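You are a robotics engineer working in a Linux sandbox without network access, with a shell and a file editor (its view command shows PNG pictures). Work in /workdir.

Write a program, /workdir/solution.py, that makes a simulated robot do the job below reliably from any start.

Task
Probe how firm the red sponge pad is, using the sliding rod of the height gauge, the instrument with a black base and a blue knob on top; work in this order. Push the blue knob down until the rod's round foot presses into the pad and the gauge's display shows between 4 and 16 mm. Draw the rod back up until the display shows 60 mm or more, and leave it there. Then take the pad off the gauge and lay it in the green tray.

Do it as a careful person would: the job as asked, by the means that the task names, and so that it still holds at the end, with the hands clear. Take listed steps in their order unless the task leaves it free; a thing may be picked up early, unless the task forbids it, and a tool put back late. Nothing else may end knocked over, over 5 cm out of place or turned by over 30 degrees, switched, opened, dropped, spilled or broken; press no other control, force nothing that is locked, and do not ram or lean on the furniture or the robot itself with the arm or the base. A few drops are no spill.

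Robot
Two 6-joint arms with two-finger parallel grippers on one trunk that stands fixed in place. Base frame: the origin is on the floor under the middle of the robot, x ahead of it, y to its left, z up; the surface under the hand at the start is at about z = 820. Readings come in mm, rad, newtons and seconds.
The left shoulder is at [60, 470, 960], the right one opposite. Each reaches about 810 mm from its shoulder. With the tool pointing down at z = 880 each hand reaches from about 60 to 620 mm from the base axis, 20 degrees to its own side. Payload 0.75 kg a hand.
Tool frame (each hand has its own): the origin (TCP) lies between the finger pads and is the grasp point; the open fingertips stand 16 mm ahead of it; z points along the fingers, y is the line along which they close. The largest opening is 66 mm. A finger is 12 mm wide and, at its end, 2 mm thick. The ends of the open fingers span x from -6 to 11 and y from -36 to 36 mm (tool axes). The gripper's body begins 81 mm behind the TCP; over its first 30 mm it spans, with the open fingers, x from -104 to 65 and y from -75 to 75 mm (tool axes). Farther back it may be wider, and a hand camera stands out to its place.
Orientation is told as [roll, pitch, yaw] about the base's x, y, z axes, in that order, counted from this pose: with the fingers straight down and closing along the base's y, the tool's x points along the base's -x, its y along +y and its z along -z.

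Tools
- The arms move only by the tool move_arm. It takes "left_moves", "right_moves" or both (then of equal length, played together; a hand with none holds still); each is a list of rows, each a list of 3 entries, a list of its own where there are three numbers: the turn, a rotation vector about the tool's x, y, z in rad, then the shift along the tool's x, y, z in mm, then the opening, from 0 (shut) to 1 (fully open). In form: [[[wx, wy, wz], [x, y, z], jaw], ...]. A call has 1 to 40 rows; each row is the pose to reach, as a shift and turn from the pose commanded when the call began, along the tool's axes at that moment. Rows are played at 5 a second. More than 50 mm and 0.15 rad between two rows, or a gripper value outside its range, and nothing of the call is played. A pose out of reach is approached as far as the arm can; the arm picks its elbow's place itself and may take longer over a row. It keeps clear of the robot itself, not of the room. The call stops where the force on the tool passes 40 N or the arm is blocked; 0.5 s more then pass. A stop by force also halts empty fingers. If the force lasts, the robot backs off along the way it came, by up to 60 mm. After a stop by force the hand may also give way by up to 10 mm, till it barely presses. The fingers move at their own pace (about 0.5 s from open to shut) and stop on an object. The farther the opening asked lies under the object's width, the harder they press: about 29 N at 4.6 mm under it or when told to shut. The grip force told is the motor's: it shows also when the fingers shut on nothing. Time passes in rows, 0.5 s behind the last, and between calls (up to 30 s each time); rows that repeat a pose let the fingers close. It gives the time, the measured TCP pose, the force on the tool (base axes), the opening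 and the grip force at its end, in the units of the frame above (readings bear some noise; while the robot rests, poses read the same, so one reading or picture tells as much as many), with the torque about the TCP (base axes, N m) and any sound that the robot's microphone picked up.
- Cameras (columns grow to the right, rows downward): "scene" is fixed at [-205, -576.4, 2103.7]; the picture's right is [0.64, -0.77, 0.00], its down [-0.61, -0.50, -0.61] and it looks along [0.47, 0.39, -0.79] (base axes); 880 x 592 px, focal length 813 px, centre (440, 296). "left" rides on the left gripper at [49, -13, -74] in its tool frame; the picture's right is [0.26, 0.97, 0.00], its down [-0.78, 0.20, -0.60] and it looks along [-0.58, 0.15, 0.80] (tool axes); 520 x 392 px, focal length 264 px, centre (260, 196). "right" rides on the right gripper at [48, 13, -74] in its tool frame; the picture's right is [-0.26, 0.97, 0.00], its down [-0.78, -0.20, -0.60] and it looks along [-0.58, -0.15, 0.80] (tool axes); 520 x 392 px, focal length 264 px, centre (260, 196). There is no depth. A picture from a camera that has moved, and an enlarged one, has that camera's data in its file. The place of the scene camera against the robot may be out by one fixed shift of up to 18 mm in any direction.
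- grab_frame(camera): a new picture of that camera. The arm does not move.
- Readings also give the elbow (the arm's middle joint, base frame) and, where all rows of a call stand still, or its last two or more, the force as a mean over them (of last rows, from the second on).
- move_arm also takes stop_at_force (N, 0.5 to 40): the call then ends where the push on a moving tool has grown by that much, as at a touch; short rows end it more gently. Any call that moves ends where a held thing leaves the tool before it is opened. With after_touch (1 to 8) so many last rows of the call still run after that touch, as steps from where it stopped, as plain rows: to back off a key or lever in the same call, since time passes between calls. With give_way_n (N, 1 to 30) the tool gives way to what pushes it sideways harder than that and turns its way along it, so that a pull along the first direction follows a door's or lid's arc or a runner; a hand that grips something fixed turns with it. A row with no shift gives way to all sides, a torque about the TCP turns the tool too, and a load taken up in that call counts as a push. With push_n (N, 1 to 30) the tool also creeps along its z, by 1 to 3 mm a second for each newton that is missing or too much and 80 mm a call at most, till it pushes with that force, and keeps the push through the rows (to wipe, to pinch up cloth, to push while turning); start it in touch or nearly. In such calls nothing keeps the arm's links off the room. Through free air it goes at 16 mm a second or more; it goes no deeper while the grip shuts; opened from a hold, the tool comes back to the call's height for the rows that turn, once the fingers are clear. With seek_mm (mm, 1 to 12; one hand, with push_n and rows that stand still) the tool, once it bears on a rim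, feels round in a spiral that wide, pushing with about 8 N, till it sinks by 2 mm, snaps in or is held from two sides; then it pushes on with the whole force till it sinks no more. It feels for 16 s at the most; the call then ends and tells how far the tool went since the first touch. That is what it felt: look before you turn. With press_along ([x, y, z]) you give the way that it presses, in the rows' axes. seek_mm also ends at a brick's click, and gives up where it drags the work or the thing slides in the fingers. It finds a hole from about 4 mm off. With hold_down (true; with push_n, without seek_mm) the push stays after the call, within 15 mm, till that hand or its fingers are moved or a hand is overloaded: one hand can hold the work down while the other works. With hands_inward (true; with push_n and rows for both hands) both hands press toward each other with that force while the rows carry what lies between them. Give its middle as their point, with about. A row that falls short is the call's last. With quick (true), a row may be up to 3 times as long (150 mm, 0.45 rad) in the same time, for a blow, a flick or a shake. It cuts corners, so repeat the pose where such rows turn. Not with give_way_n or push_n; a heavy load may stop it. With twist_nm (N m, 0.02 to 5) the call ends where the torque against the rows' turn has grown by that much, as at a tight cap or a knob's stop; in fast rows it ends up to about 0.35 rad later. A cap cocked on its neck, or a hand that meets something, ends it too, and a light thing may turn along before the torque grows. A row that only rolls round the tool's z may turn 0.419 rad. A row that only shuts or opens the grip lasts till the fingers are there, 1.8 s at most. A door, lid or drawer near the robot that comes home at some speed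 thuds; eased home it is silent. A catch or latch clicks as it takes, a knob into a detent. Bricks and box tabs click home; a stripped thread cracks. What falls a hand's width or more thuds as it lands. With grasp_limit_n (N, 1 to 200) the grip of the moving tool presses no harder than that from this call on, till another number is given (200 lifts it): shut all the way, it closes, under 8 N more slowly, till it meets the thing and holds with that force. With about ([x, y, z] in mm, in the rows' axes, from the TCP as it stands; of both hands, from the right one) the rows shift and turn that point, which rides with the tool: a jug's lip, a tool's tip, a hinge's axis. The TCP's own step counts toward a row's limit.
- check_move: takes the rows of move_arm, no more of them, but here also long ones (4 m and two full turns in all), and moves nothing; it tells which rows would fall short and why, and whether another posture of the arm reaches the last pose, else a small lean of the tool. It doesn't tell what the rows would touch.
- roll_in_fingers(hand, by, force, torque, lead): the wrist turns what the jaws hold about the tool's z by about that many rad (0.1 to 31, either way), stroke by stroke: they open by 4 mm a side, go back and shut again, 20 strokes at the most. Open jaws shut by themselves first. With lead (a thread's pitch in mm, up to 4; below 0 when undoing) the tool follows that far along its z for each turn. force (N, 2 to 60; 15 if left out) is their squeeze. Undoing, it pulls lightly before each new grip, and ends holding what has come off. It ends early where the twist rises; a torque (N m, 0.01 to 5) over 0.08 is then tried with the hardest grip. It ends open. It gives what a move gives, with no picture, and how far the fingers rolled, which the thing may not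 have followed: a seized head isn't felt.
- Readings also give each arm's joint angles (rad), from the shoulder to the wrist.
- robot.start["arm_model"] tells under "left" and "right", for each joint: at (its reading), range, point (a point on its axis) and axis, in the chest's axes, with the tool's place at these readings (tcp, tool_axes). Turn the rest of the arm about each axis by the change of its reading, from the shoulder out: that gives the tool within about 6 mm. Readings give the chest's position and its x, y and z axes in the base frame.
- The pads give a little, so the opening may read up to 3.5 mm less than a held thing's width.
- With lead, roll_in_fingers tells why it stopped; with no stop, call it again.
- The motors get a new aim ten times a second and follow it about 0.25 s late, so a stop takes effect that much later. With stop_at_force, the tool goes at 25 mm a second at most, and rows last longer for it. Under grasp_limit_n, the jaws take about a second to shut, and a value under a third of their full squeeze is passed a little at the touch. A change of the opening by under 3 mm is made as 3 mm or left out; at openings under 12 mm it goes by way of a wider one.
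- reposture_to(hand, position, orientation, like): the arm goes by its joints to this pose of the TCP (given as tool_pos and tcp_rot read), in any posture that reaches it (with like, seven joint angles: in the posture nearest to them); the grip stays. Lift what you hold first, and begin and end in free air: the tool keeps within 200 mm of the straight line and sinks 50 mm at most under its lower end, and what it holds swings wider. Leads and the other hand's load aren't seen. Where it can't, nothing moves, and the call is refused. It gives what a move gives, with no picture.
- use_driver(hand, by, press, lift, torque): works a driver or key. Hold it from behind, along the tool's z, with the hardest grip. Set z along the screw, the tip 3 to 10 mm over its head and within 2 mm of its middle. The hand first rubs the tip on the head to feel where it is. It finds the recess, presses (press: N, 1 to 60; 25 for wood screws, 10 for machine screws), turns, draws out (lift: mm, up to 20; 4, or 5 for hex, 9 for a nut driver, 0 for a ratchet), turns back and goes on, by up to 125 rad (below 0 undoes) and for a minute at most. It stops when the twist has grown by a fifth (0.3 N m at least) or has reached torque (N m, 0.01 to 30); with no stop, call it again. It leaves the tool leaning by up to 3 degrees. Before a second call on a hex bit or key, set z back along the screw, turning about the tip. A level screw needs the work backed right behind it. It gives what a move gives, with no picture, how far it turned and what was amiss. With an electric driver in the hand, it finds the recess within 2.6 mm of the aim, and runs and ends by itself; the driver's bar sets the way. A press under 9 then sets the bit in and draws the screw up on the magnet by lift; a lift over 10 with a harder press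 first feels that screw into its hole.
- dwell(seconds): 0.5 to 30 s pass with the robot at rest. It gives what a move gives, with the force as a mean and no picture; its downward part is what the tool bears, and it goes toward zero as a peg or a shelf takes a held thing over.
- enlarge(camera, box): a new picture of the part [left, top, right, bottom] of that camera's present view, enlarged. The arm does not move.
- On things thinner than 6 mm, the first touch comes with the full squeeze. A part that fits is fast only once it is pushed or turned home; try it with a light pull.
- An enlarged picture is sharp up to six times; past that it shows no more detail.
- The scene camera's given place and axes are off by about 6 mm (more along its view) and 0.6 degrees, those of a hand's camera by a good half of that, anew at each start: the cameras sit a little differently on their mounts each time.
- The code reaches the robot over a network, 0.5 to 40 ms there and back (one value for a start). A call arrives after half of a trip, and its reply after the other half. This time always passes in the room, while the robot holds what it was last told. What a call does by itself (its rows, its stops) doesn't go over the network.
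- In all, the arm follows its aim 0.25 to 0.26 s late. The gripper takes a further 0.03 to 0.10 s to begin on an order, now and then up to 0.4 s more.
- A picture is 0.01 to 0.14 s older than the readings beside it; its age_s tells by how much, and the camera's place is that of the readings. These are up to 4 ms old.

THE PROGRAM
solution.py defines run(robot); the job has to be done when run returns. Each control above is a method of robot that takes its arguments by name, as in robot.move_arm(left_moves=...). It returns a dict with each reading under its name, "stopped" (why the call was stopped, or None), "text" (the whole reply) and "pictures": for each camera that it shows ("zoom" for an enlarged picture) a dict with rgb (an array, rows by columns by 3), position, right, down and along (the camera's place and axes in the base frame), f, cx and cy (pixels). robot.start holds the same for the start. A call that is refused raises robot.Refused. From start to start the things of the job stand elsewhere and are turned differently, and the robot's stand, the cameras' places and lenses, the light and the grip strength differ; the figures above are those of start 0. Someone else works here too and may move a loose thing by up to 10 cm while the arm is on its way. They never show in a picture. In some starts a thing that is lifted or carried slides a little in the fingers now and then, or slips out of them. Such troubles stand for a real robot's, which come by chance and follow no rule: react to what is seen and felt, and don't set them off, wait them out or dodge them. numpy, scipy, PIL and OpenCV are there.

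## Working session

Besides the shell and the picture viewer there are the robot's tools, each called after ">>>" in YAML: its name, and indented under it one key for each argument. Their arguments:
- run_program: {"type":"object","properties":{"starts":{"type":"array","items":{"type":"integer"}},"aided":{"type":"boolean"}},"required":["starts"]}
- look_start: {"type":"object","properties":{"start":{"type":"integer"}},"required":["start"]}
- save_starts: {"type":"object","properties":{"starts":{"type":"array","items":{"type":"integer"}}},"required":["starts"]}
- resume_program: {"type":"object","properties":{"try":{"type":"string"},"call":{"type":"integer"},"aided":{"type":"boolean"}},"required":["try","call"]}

Start 0 reads:
time: 0.0
left_tool_pos: [300.4, 469.7, 1157.4]
left_tcp_rot: [0.002, 0.009, 0.002]
left_wrist_force: [0.3, 0.4, 0.1]
left_torque: [0.02, 0.02, -0.02]
left_grip_width: 66.0
left_grasp_force: 0.0
left_joint angles: [0.003, -0.335, 0.0, 1.587, -0.002, 1.901, 0.002]
left_elbow: [17.1, 470.0, 1263.0]
right_tool_pos: [300.4, -469.9, 1157.9]
right_tcp_rot: [0.002, 0.007, -0.004]
right_wrist_force: [0.6, 0.9, -0.4]
right_torque: [0.02, -0.02, 0.02]
right_grip_width: 66.0
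right_grasp_force: 0.0
right_joint angles: [0.0, -0.335, 0.0, 1.585, 0.002, 1.901, 0.002]
right_elbow: [17.1, -469.9, 1262.9]
chest position: [0.0, -0.2, 960.0]
chest axes: [[1.0, 0.0, 0.0], [0.0, 1.0, 0.0], [0.0, 0.0, 1.0]]
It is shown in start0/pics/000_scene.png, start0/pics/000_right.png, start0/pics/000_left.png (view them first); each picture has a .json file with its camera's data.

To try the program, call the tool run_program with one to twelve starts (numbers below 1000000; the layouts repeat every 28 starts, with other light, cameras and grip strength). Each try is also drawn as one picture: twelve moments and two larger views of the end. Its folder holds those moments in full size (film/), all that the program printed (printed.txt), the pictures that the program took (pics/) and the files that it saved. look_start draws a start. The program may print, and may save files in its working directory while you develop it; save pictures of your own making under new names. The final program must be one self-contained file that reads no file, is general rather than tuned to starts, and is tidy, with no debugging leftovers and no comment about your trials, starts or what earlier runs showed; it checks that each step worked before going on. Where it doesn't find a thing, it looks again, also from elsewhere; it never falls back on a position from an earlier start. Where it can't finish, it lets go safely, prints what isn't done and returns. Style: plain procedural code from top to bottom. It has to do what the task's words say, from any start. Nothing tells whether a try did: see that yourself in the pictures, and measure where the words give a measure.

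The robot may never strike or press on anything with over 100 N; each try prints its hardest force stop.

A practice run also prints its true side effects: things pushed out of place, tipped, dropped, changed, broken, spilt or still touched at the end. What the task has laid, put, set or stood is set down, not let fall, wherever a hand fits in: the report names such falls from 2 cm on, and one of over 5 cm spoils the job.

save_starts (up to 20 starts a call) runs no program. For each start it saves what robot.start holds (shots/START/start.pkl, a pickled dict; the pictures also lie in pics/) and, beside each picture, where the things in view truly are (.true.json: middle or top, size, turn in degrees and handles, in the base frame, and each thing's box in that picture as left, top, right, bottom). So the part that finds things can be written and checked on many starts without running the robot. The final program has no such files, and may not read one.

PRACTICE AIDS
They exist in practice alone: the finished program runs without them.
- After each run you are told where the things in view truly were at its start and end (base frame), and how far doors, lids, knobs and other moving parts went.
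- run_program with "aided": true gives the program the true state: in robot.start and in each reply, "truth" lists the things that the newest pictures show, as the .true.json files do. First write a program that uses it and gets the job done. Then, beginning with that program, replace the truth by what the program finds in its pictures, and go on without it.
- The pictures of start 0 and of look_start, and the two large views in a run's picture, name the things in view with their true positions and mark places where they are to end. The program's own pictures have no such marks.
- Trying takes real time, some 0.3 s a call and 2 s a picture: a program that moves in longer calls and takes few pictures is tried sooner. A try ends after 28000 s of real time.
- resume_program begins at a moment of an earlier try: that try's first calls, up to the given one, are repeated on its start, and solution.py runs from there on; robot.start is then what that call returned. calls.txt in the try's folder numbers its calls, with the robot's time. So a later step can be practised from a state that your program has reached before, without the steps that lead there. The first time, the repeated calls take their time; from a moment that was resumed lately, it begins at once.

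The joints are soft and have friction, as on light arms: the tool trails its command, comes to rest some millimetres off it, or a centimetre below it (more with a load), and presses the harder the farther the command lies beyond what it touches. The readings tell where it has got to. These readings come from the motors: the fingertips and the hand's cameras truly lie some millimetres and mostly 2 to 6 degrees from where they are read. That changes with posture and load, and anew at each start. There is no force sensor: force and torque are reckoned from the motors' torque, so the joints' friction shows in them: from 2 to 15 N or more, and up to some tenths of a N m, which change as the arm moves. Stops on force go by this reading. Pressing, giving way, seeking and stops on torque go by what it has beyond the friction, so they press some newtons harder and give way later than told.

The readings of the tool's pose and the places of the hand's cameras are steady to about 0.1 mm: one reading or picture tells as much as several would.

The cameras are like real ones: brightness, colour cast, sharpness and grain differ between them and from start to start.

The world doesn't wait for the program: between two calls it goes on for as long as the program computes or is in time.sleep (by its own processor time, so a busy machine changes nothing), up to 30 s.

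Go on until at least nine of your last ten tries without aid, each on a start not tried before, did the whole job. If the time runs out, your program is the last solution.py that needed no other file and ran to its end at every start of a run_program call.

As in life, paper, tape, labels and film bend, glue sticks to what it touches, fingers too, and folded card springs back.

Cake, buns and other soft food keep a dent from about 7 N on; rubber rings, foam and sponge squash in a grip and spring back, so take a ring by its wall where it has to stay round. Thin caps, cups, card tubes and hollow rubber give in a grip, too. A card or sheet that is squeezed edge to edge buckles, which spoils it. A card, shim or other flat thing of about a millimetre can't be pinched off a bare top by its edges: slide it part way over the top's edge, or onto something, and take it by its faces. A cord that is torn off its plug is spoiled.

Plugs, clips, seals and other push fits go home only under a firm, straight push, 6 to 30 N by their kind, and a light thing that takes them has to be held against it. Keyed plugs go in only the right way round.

```bash
cd /workdir; ls -laR . | head -50; cat start0/pics/*.json; nproc; python3 -c "import cv2, scipy, numpy; print(cv2.__version__, scipy.__version__, numpy.__version__)"
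```

```text
.:
total 16
drwxr-xr-x  4 agent agent 4096 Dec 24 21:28 .
drwxr-xr-x 22 root  root  4096 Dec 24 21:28 ..
drwxr-xr-x  2 agent agent 4096 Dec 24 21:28 pics
drwxr-xr-x  3 agent agent 4096 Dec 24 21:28 start0

./pics:
total 8
drwxr-xr-x 2 agent agent 4096 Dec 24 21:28 .
drwxr-xr-x 4 agent agent 4096 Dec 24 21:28 ..

./start0:
total 12
drwxr-xr-x 3 agent agent 4096 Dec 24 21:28 .
drwxr-xr-x 4 agent agent 4096 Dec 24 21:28 ..
drwxr-xr-x 2 agent agent 4096 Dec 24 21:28 pics

./start0/pics:
total 1332
drwxr-xr-x 2 agent agent   4096 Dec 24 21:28 .
drwxr-xr-x 3 agent agent   4096 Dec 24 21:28 ..
-rw-r--r-- 1 agent agent    195 Jan  1  1970 000_left.json
-rw-r--r-- 1 agent agent 259300 Jan  1  1970 000_left.png
-rw-r--r-- 1 agent agent    198 Jan  1  1970 000_right.json
-rw-r--r-- 1 agent agent 257729 Jan  1  1970 000_right.png
-rw-r--r-- 1 agent agent    198 Jan  1  1970 000_scene.json
-rw-r--r-- 1 agent agent 819363 Jan  1  1970 000_scene.png
{"position": [251.8, 457.0, 1231.0], "right": [-0.2592, 0.9658, 0.0031], "down": [0.781, 0.2077, 0.5889], "along": [0.5681, 0.1551, -0.8082], "f": 264.3, "cx": 260.0, "cy": 196.0, "age_s": 0.029}{"position": [252.7, -456.7, 1231.7], "right": [0.2569, 0.9665, -0.0023], "down": [0.781, -0.2062, 0.5895], "along": [0.5693, -0.1532, -0.8078], "f": 264.3, "cx": 260.0, "cy": 196.0, "age_s": 0.037}{"position": [-205.0, -576.4, 2103.7], "right": [0.6355, -0.7721, 0.0], "down": [-0.6091, -0.5014, -0.6145], "along": [0.4745, 0.3906, -0.7889], "f": 813.3, "cx": 440.0, "cy": 296.0, "age_s": 0.117}2
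4.12.0 1.16.1 2.3.5
```

View /workdir/start0/pics/000_scene.png

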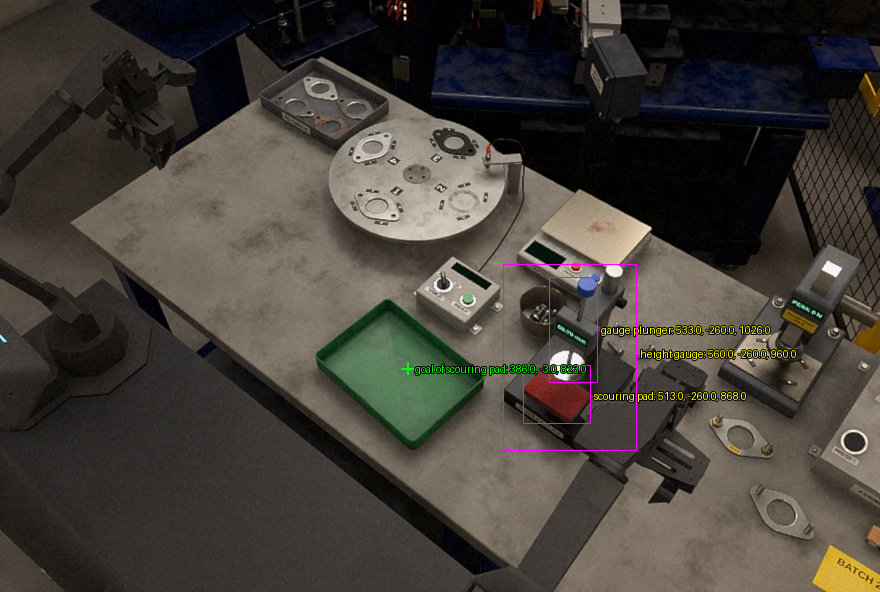

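View /workdir/start0/pics/000_right.png

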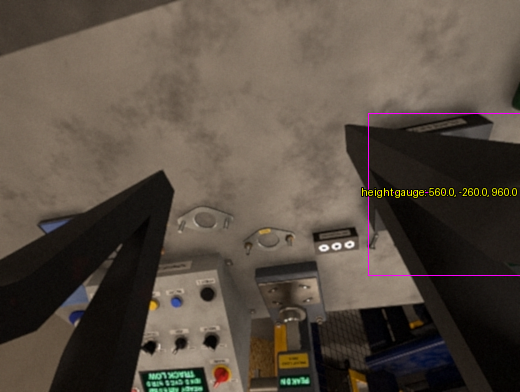

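View /workdir/start0/pics/000_left.png

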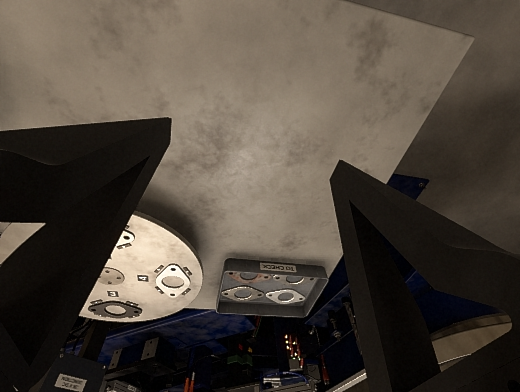

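>>> save_starts:
  starts: [0,1,2,3,4,5,6,7,8,9,10,11,12,13,14,15,16,17,18,19]

```text
shots/0: start.pkl, pics/000_scene.true.json, pics/000_right.true.json, pics/000_left.true.json
shots/1: start.pkl, pics/000_scene.true.json, pics/000_right.true.json, pics/000_left.true.json
shots/2: start.pkl, pics/000_scene.true.json, pics/000_right.true.json, pics/000_left.true.json
shots/3: start.pkl, pics/000_scene.true.json, pics/000_right.true.json, pics/000_left.true.json
shots/4: start.pkl, pics/000_scene.true.json, pics/000_right.true.json, pics/000_left.true.json
shots/5: start.pkl, pics/000_scene.true.json, pics/000_right.true.json, pics/000_left.true.json
shots/6: start.pkl, pics/000_scene.true.json, pics/000_right.true.json, pics/000_left.true.json
shots/7: start.pkl, pics/000_scene.true.json, pics/000_right.true.json, pics/000_left.true.json
shots/8: start.pkl, pics/000_scene.true.json, pics/000_right.true.json, pics/000_left.true.json
shots/9: start.pkl, pics/000_scene.true.json, pics/000_right.true.json, pics/000_left.true.json
shots/10: start.pkl, pics/000_scene.true.json, pics/000_right.true.json, pics/000_left.true.json
shots/11: start.pkl, pics/000_scene.true.json, pics/000_right.true.json, pics/000_left.true.json
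shots/12: start.pkl, pics/000_scene.true.json, pics/000_right.true.json, pics/000_left.true.json
shots/13: start.pkl, pics/000_scene.true.json, pics/000_right.true.json, pics/000_left.true.json
shots/14: start.pkl, pics/000_scene.true.json, pics/000_right.true.json, pics/000_left.true.json
shots/15: start.pkl, pics/000_scene.true.json, pics/000_right.true.json, pics/000_left.true.json
shots/16: start.pkl, pics/000_scene.true.json, pics/000_right.true.json, pics/000_left.true.json
shots/17: start.pkl, pics/000_scene.true.json, pics/000_right.true.json, pics/000_left.true.json
shots/18: start.pkl, pics/000_scene.true.json, pics/000_right.true.json, pics/000_left.true.json
shots/19: start.pkl, pics/000_scene.true.json, pics/000_right.true.json, pics/000_left.true.json
```

>>> save_starts:
  starts: [20,21,22,23,24,25,26,27,28,29,30,31,32,33,34,35,36,37,38,39]

```text
shots/20: start.pkl, pics/000_scene.true.json, pics/000_right.true.json, pics/000_left.true.json
shots/21: start.pkl, pics/000_scene.true.json, pics/000_right.true.json, pics/000_left.true.json
shots/22: start.pkl, pics/000_scene.true.json, pics/000_right.true.json, pics/000_left.true.json
shots/23: start.pkl, pics/000_scene.true.json, pics/000_right.true.json, pics/000_left.true.json
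shots/24: start.pkl, pics/000_scene.true.json, pics/000_right.true.json, pics/000_left.true.json
shots/25: start.pkl, pics/000_scene.true.json, pics/000_right.true.json, pics/000_left.true.json
shots/26: start.pkl, pics/000_scene.true.json, pics/000_right.true.json, pics/000_left.true.json
shots/27: start.pkl, pics/000_scene.true.json, pics/000_right.true.json, pics/000_left.true.json
shots/28: start.pkl, pics/000_scene.true.json, pics/000_right.true.json, pics/000_left.true.json
shots/29: start.pkl, pics/000_scene.true.json, pics/000_right.true.json, pics/000_left.true.json
shots/30: start.pkl, pics/000_scene.true.json, pics/000_right.true.json, pics/000_left.true.json
shots/31: start.pkl, pics/000_scene.true.json, pics/000_right.true.json, pics/000_left.true.json
shots/32: start.pkl, pics/000_scene.true.json, pics/000_right.true.json, pics/000_left.true.json
shots/33: start.pkl, pics/000_scene.true.json, pics/000_right.true.json, pics/000_left.true.json
shots/34: start.pkl, pics/000_scene.true.json, pics/000_right.true.json, pics/000_left.true.json
shots/35: start.pkl, pics/000_scene.true.json, pics/000_right.true.json, pics/000_left.true.json
shots/36: start.pkl, pics/000_scene.true.json, pics/000_right.true.json, pics/000_left.true.json
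shots/37: start.pkl, pics/000_scene.true.json, pics/000_right.true.json, pics/000_left.true.json
shots/38: start.pkl, pics/000_scene.true.json, pics/000_right.true.json, pics/000_left.true.json
shots/39: start.pkl, pics/000_scene.true.json, pics/000_right.true.json, pics/000_left.true.json
```

```bash
cd /workdir; ls -R shots/0; cat shots/0/pics/000_scene.true.json; echo; python3 -c "
import pickle
d=pickle.load(open('shots/0/start.pkl','rb'))
for k,v in d.items():
    if k=='pictures':
        for c,p in v.items(): print(c,{a:(b if a!='rgb' else b.shape) for a,b in p.items()})
    else: print(k,repr(v))
"
```

```text
shots/0:
pics
start.pkl

shots/0/pics:
000_left.json
000_left.png
000_left.true.json
000_right.json
000_right.png
000_right.true.json
000_scene.json
000_scene.png
000_scene.true.json
{"time_s": 0.0, "things": [{"name": "gauge plunger", "centre": [533.0, -260.0, 1026.0], "handles": [[533.0, -260.0, 1148.0]], "moves": "slides", "axis": [0.0, 0.0, -1.0], "now": 1.3, "shut_open": [0.0, 70.0], "box": [549, 277, 597, 382]}, {"name": "scouring pad", "centre": [513.0, -260.0, 868.0], "corners": [[545.0, -308.0, 867.0], [545.0, -212.0, 869.0], [481.0, -212.0, 869.0], [481.0, -308.0, 869.0]], "top_z": 876.0, "box": [523, 365, 590, 423]}, {"name": "green tray", "top": [386.0, -3.0, 823.0], "size": [244.0, 174.0], "yaw": 85.0}, {"name": "height gauge", "centre": [560.0, -260.0, 960.0], "size": [160.0, 190.0, 280.0], "yaw": -90.0, "tilt": 0, "foot_top_z": [820.0, 1100.0], "box": [503, 264, 636, 450]}]}
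stopped None
text 'time: 0.0\nleft_tool_pos: [300.4, 469.7, 1157.4]\nleft_tcp_rot: [0.002, 0.009, 0.002]\nleft_wrist_force: [0.3, 0.4, 0.1]\nleft_torque: [0.02, 0.02, -0.02]\nleft_grip_width: 66.0\nleft_grasp_force: 0.0\nleft_joint angles: [0.003, -0.335, 0.0, 1.587, -0.002, 1.901, 0.002]\nleft_elbow: [17.1, 470.0, 1263.0]\nright_tool_pos: [300.4, -469.9, 1157.9]\nright_tcp_rot: [0.002, 0.007, -0.004]\nright_wrist_force: [0.6, 0.9, -0.4]\nright_torque: [0.02, -0.02, 0.02]\nright_grip_width: 66.0\nright_grasp_force: 0.0\nright_joint angles: [0.0, -0.335, 0.0, 1.585, 0.002, 1.901, 0.002]\nright_elbow: [17.1, -469.9, 1262.9]\nchest position: [0.0, -0.2, 960.0]\nchest axes: [[1.0, 0.0, 0.0], [0.0, 1.0, 0.0], [0.0, 0.0, 1.0]]'
time 0.0
left_tool_pos [300.4, 469.7, 1157.4]
left_tcp_rot [0.002, 0.009, 0.002]
left_wrist_force [0.3, 0.4, 0.1]
left_torque [0.02, 0.02, -0.02]
left_grip_width 66.0
left_grasp_force 0.0
left_joint angles [0.003, -0.335, 0.0, 1.587, -0.002, 1.901, 0.002]
left_elbow [17.1, 470.0, 1263.0]
right_tool_pos [300.4, -469.9, 1157.9]
right_tcp_rot [0.002, 0.007, -0.004]
right_wrist_force [0.6, 0.9, -0.4]
right_torque [0.02, -0.02, 0.02]
right_grip_width 66.0
right_grasp_force 0.0
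right_joint angles [0.0, -0.335, 0.0, 1.585, 0.002, 1.901, 0.002]
right_elbow [17.1, -469.9, 1262.9]
chest position [0.0, -0.2, 960.0]
chest axes [[1.0, 0.0, 0.0], [0.0, 1.0, 0.0], [0.0, 0.0, 1.0]]
scene {'position': array([-205. , -576.4, 2103.7]), 'right': array([ 0.6355, -0.7721,  0.    ]), 'down': array([-0.6091, -0.5014, -0.6145]), 'along': array([ 0.4745,  0.3906, -0.7889]), 'f': 813.3, 'cx': 440.0, 'cy': 296.0, 'age_s': 0.117, 'rgb': (592, 880, 3)}
right {'position': array([ 252.7, -456.7, 1231.7]), 'right': array([ 0.2569,  0.9665, -0.0023]), 'down': array([ 0.781 , -0.2062,  0.5895]), 'along': array([ 0.5693, -0.1532, -0.8078]), 'f': 264.3, 'cx': 260.0, 'cy': 196.0, 'age_s': 0.037, 'rgb': (392, 520, 3)}
left {'position': array([ 251.8,  457. , 1231. ]), 'right': array([-0.2592,  0.9658,  0.0031]), 'down': array([0.781 , 0.2077, 0.5889]), 'along': array([ 0.5681,  0.1551, -0.8082]), 'f': 264.3, 'cx': 260.0, 'cy': 196.0, 'age_s': 0.029, 'rgb': (392, 520, 3)}
arm_model {'left': {'at': [0.00262, -0.33563, 0.0, 1.58616, -0.00175, 1.90049, 0.00244], 'range': [[-3.05433, 3.05433], [-1.81514, 1.22173], [0.0, 0.0], [0.03491, 3.10669], [-3.05433, 3.05433], [-1.8326, 2.19911], [-3.05433, 3.05433]], 'point': [[60.0, 470.0, -48.1], [60.0, 470.0, 0.0], [60.0, 470.0, 0.0], [17.4, 470.1, 302.9], [207.2, 469.6, 365.9], [302.1, 469.4, 397.4], [301.2, 469.5, 292.6]], 'axis': [[0.0, 0.0, -1.0], [0.0026, 1.0, 0.0], [0.0, 0.0, 0.0], [0.0026, 1.0, 0.0], [-0.9491, 0.0025, -0.315], [0.0021, 1.0, 0.0017], [0.0093, -0.0017, 1.0]], 'slides': [False, False, False, False, False, False, False], 'tcp': [300.3, 469.7, 197.6], 'tool_axes': [[-1.0, -0.0011, 0.0085], [-0.0011, 1.0, 0.0017], [-0.0085, 0.0017, -1.0]]}, 'right': {'at': [-0.0007, -0.33545, 0.0, 1.58458, 0.00105, 1.90101, 0.00209], 'range':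 [[-3.05433, 3.05433], [-1.81514, 1.22173], [0.0, 0.0], [0.03491, 3.10669], [-3.05433, 3.05433], [-1.8326, 2.19911], [-3.05433, 3.05433]], 'point': [[60.0, -470.0, -48.0], [60.0, -470.0, 0.0], [60.0, -470.0, 0.0], [17.5, -470.0, 302.9], [207.2, -470.1, 366.1], [302.1, -470.2, 397.7], [301.2, -470.1, 293.0]], 'axis': [[0.0, 0.0, 1.0], [0.0007, 1.0, 0.0], [0.0, 0.0, 0.0], [0.0007, 1.0, 0.0], [0.9487, -0.0007, 0.3162], [0.0004, 1.0, 0.0009], [-0.0086, 0.0009, -1.0]], 'slides': [False, False, False, False, False, False, False], 'tcp': [300.4, -470.0, 198.0], 'tool_axes': [[-1.0, 0.0032, 0.0078], [0.0032, 1.0, 0.0009], [-0.0078, 0.0009, -1.0]]}}
```

```bash
cd /workdir; cat > summ.py <<'E'
import pickle,json,numpy as np
for s in range(40):
    d=pickle.load(open(f'shots/{s}/start.pkl','rb'))
    t={x['name']:x for x in json.load(open(f'shots/{s}/pics/000_scene.true.json'))['things']}
    g=t.get('height gauge');p=t.get('gauge plunger');q=t.get('scouring pad');r=t.get('green tray')
    c=np.array(q['corners']); 
    e=c[1]-c[0]; e2=c[2]-c[1]
    print(s,'G',g['centre'],g['yaw'],g['size'],'K',p['handles'],p['now'],p['shut_open'],'P',q['centre'],round(np.degrees(np.arctan2(e[1],e[0]))),round(np.linalg.norm(e)),round(np.linalg.norm(e2)),q['top_z'],'T',r['top'],r['size'],r['yaw'],'cam',d['pictures']['scene']['position'],d['pictures']['scene']['f'],d['right_tool_pos'],d['chest position'], list(t)[4:])
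E
python3 summ.py
```

```text
0 G [560.0, -260.0, 960.0] -90.0 [160.0, 190.0, 280.0] K [[533.0, -260.0, 1148.0]] 1.3 [0.0, 70.0] P [513.0, -260.0, 868.0] 90 96 64 876.0 T [386.0, -3.0, 823.0] [244.0, 174.0] 85.0 cam [-205.  -576.4 2103.7] 813.3 [300.4, -469.9, 1157.9] [0.0, -0.2, 960.0] []Traceback (most recent call last):
  File "/workdir/summ.py", line 8, in <module>
    print(s,'G',g['centre'],g['yaw'],g['size'],'K',p['handles'],p['now'],p['shut_open'],'P',q['centre'],round(np.degrees(np.arctan2(e[1],e[0]))),round(np.linalg.norm(e)),round(np.linalg.norm(e2)),q['top_z'],'T',r['top'],r['size'],r['yaw'],'cam',d['pictures']['scene']['position'],d['pictures']['scene']['f'],d['right_tool_pos'],d['chest position'], list(t)[4:])
                ~^^^^^^^^^^
TypeError: 'NoneType' object is not subscriptable
```

```bash
cd /workdir; python3 -c "
from PIL import Image
for k in range(3):
    im=Image.new('RGB',(660*3,444*3))
    for i in range(9):
        im.paste(Image.open(f'shots/{k*9+i+1}/pics/000_scene.png').resize((660,444)),(660*(i%3),444*(i//3)))
    im.save(f'/tmp/m{k}.png')
im=Image.open('shots/0/pics/000_scene.png').crop((480,240,680,470)).resize((1000,1150),Image.BICUBIC); im.save('/tmp/z0.png')
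"
```

```text
(no output)
```

View /tmp/m0.png

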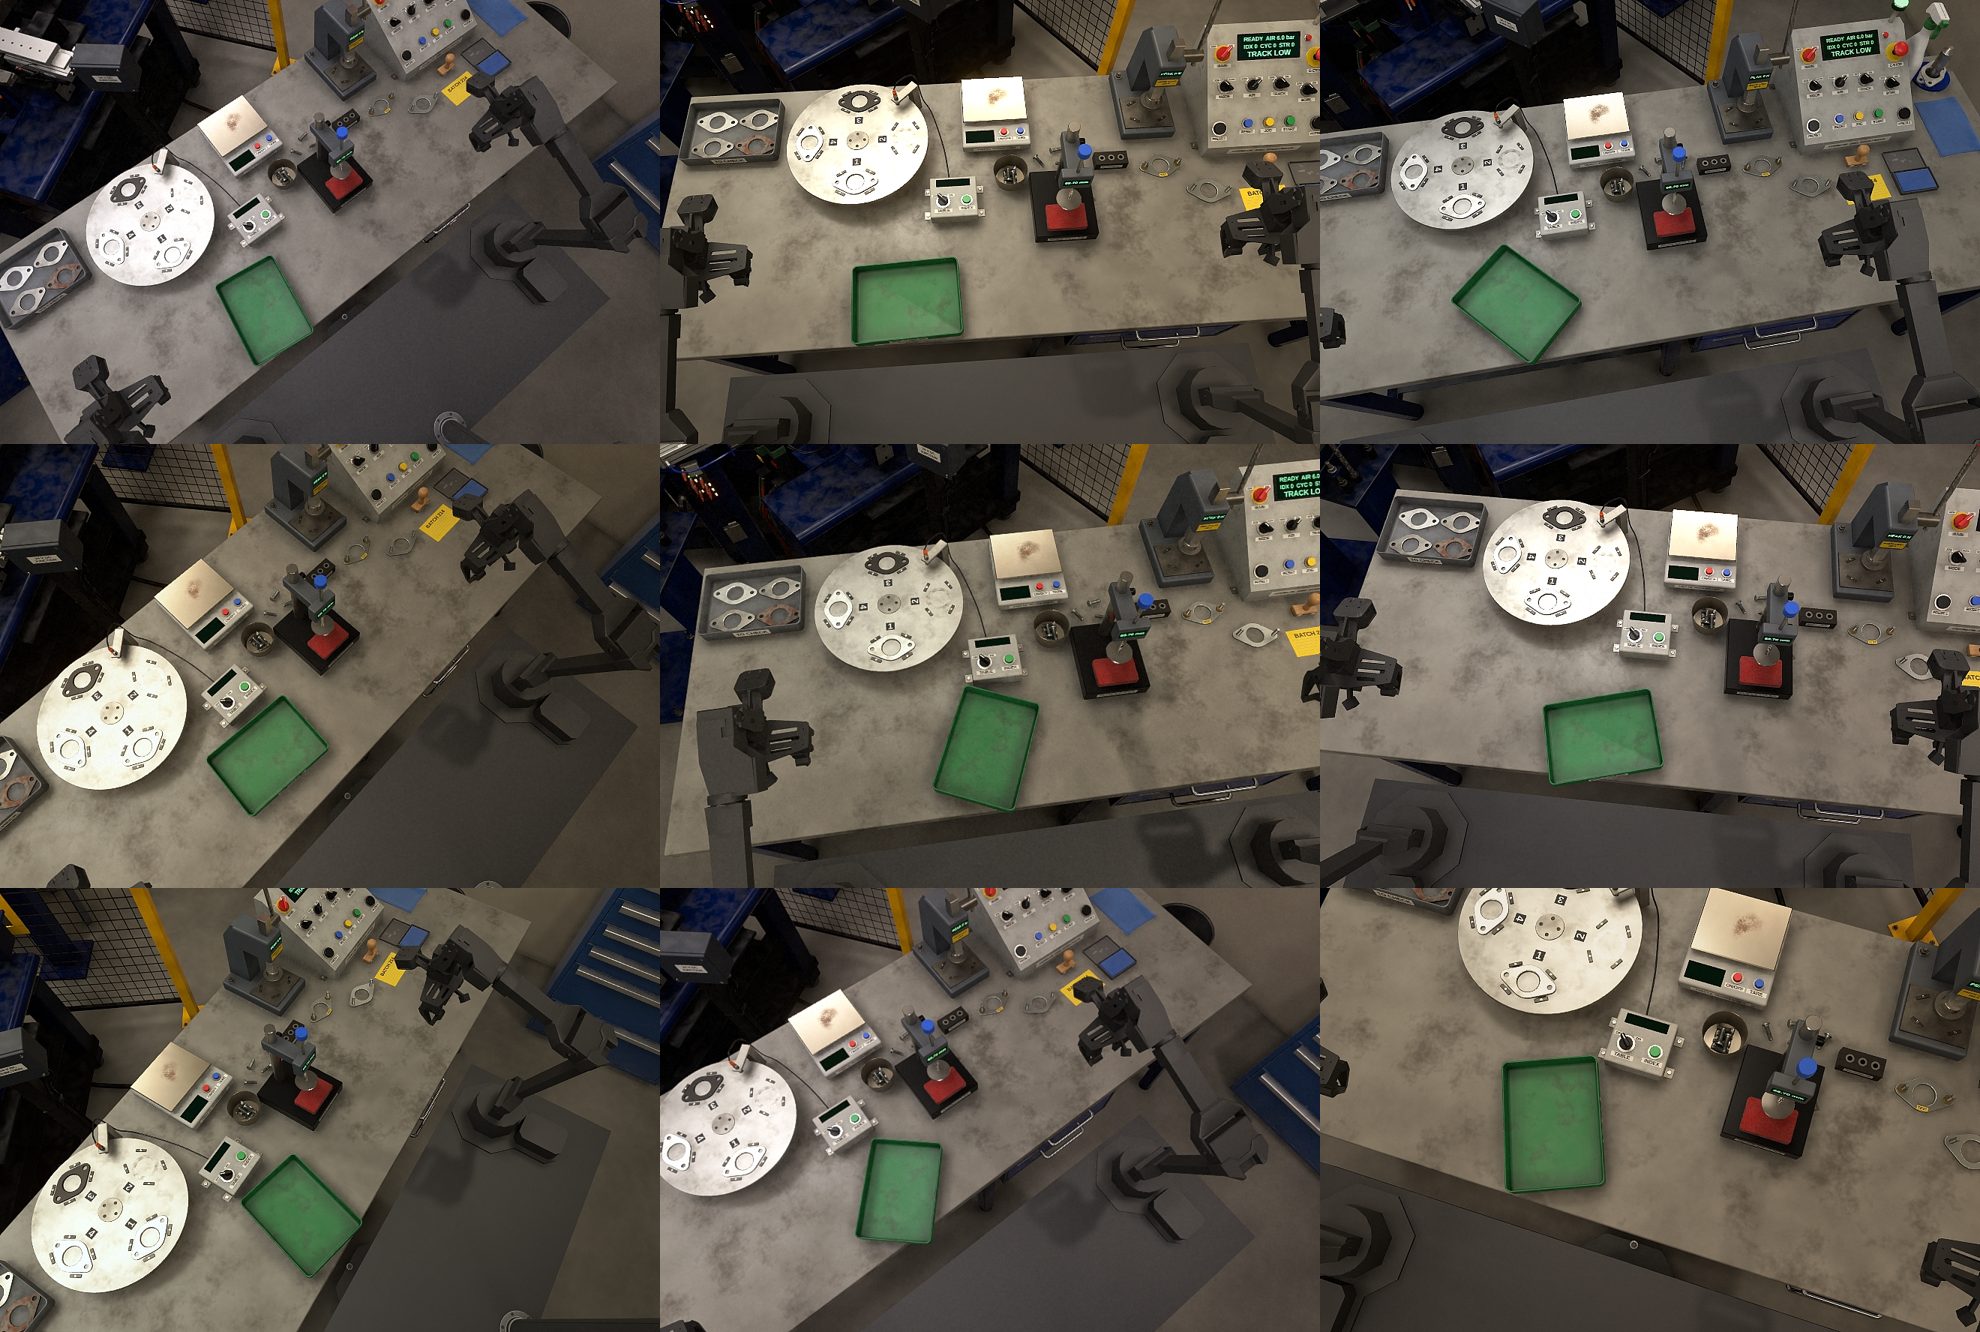

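View /tmp/z0.png

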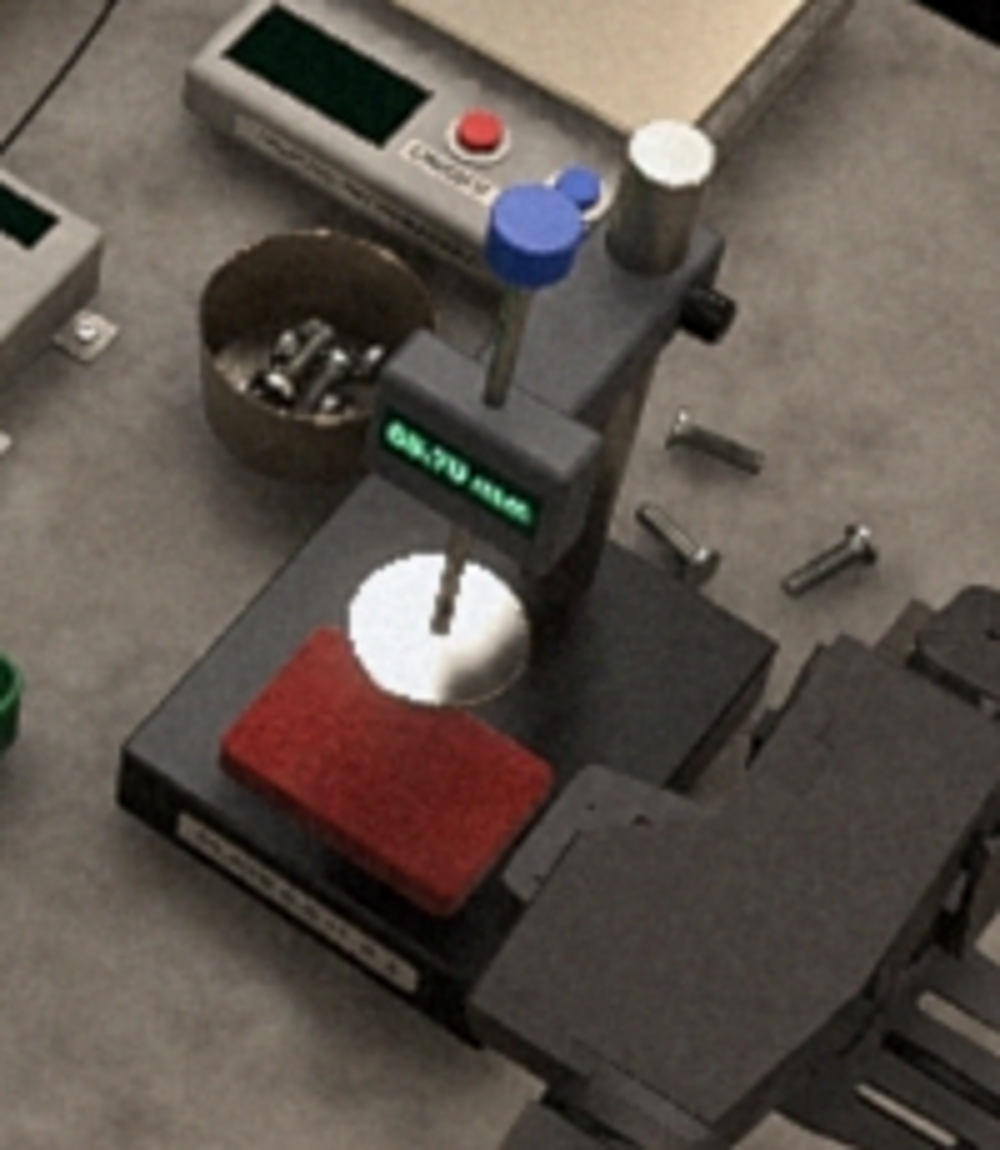

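```bash
cd /workdir; cat > summ.py <<'E'
import pickle,json,numpy as np
for s in range(40):
    d=pickle.load(open(f'shots/{s}/start.pkl','rb'))
    t={}
    for c in ('left','right','scene'):
        t.update({x['name']:x for x in json.load(open(f'shots/{s}/pics/000_{c}.true.json'))['things']})
    g=t.get('height gauge');p=t.get('gauge plunger');q=t.get('scouring pad');r=t.get('green tray')
    o=[s]
    if g:o+=['G',g['centre'],g['yaw']]
    if p:o+=['K',p.get('handles'),p['now']]
    if q:
        o+=['P',q['centre']]
        if 'corners' in q:
            c=np.array(q['corners']); e=c[1]-c[0]; e2=c[2]-c[1]
            o+=[round(np.degrees(np.arctan2(e[1],e[0]))),round(np.linalg.norm(e)),round(np.linalg.norm(e2)),q['top_z']]
    if r:o+=['T',r['top'],r['size'],r['yaw']]
    o+=['cam',d['pictures']['scene']['position'].round(),d['pictures']['scene']['f'],d['right_tool_pos'],d['chest position'], list(t)[4:]]
    print(*o)
E
python3 summ.py; cat shots/1/pics/000_scene.true.json
```

```text
0 G [560.0, -260.0, 960.0] -90.0 K [[533.0, -260.0, 1148.0]] 1.3 P [513.0, -260.0, 868.0] 90 96 64 876.0 T [386.0, -3.0, 823.0] [244.0, 174.0] 85.0 cam [-205. -576. 2104.] 813.3 [300.4, -469.9, 1157.9] [0.0, -0.2, 960.0] []
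{"time_s": 0.0, "things": [{"name": "gauge plunger", "centre": [533.0, -210.0, 1026.0], "handles": [[533.0, -210.0, 1148.0]], "moves": "slides", "axis": [0.0, 0.0, -1.0], "now": 1.3, "shut_open": [0.0, 70.0], "box": [440, 169, 468, 239]}, {"name": "scouring pad", "centre": [513.0, -210.0, 868.0], "corners": [[545.0, -258.0, 867.0], [545.0, -162.0, 869.0], [481.0, -162.0, 869.0], [481.0, -258.0, 869.0]], "top_z": 876.0, "box": [434, 221, 484, 267]}, {"name": "green tray", "top": [357.0, 209.0, 823.0], "size": [244.0, 174.0], "yaw": -8.0}, {"name": "green tray", "centre": [357.0, 209.0, 840.0], "size": [260.0, 190.0, 40.0], "yaw": -8.0, "tilt": 0, "foot_top_z": [820.0, 860.0], "box": [287, 340, 419, 488]}]}Traceback (most recent call last):
  File "/workdir/summ.py", line 16, in <module>
    if r:o+=['T',r['top'],r['size'],r['yaw']]
                 ~^^^^^^^
KeyError: 'top'
```

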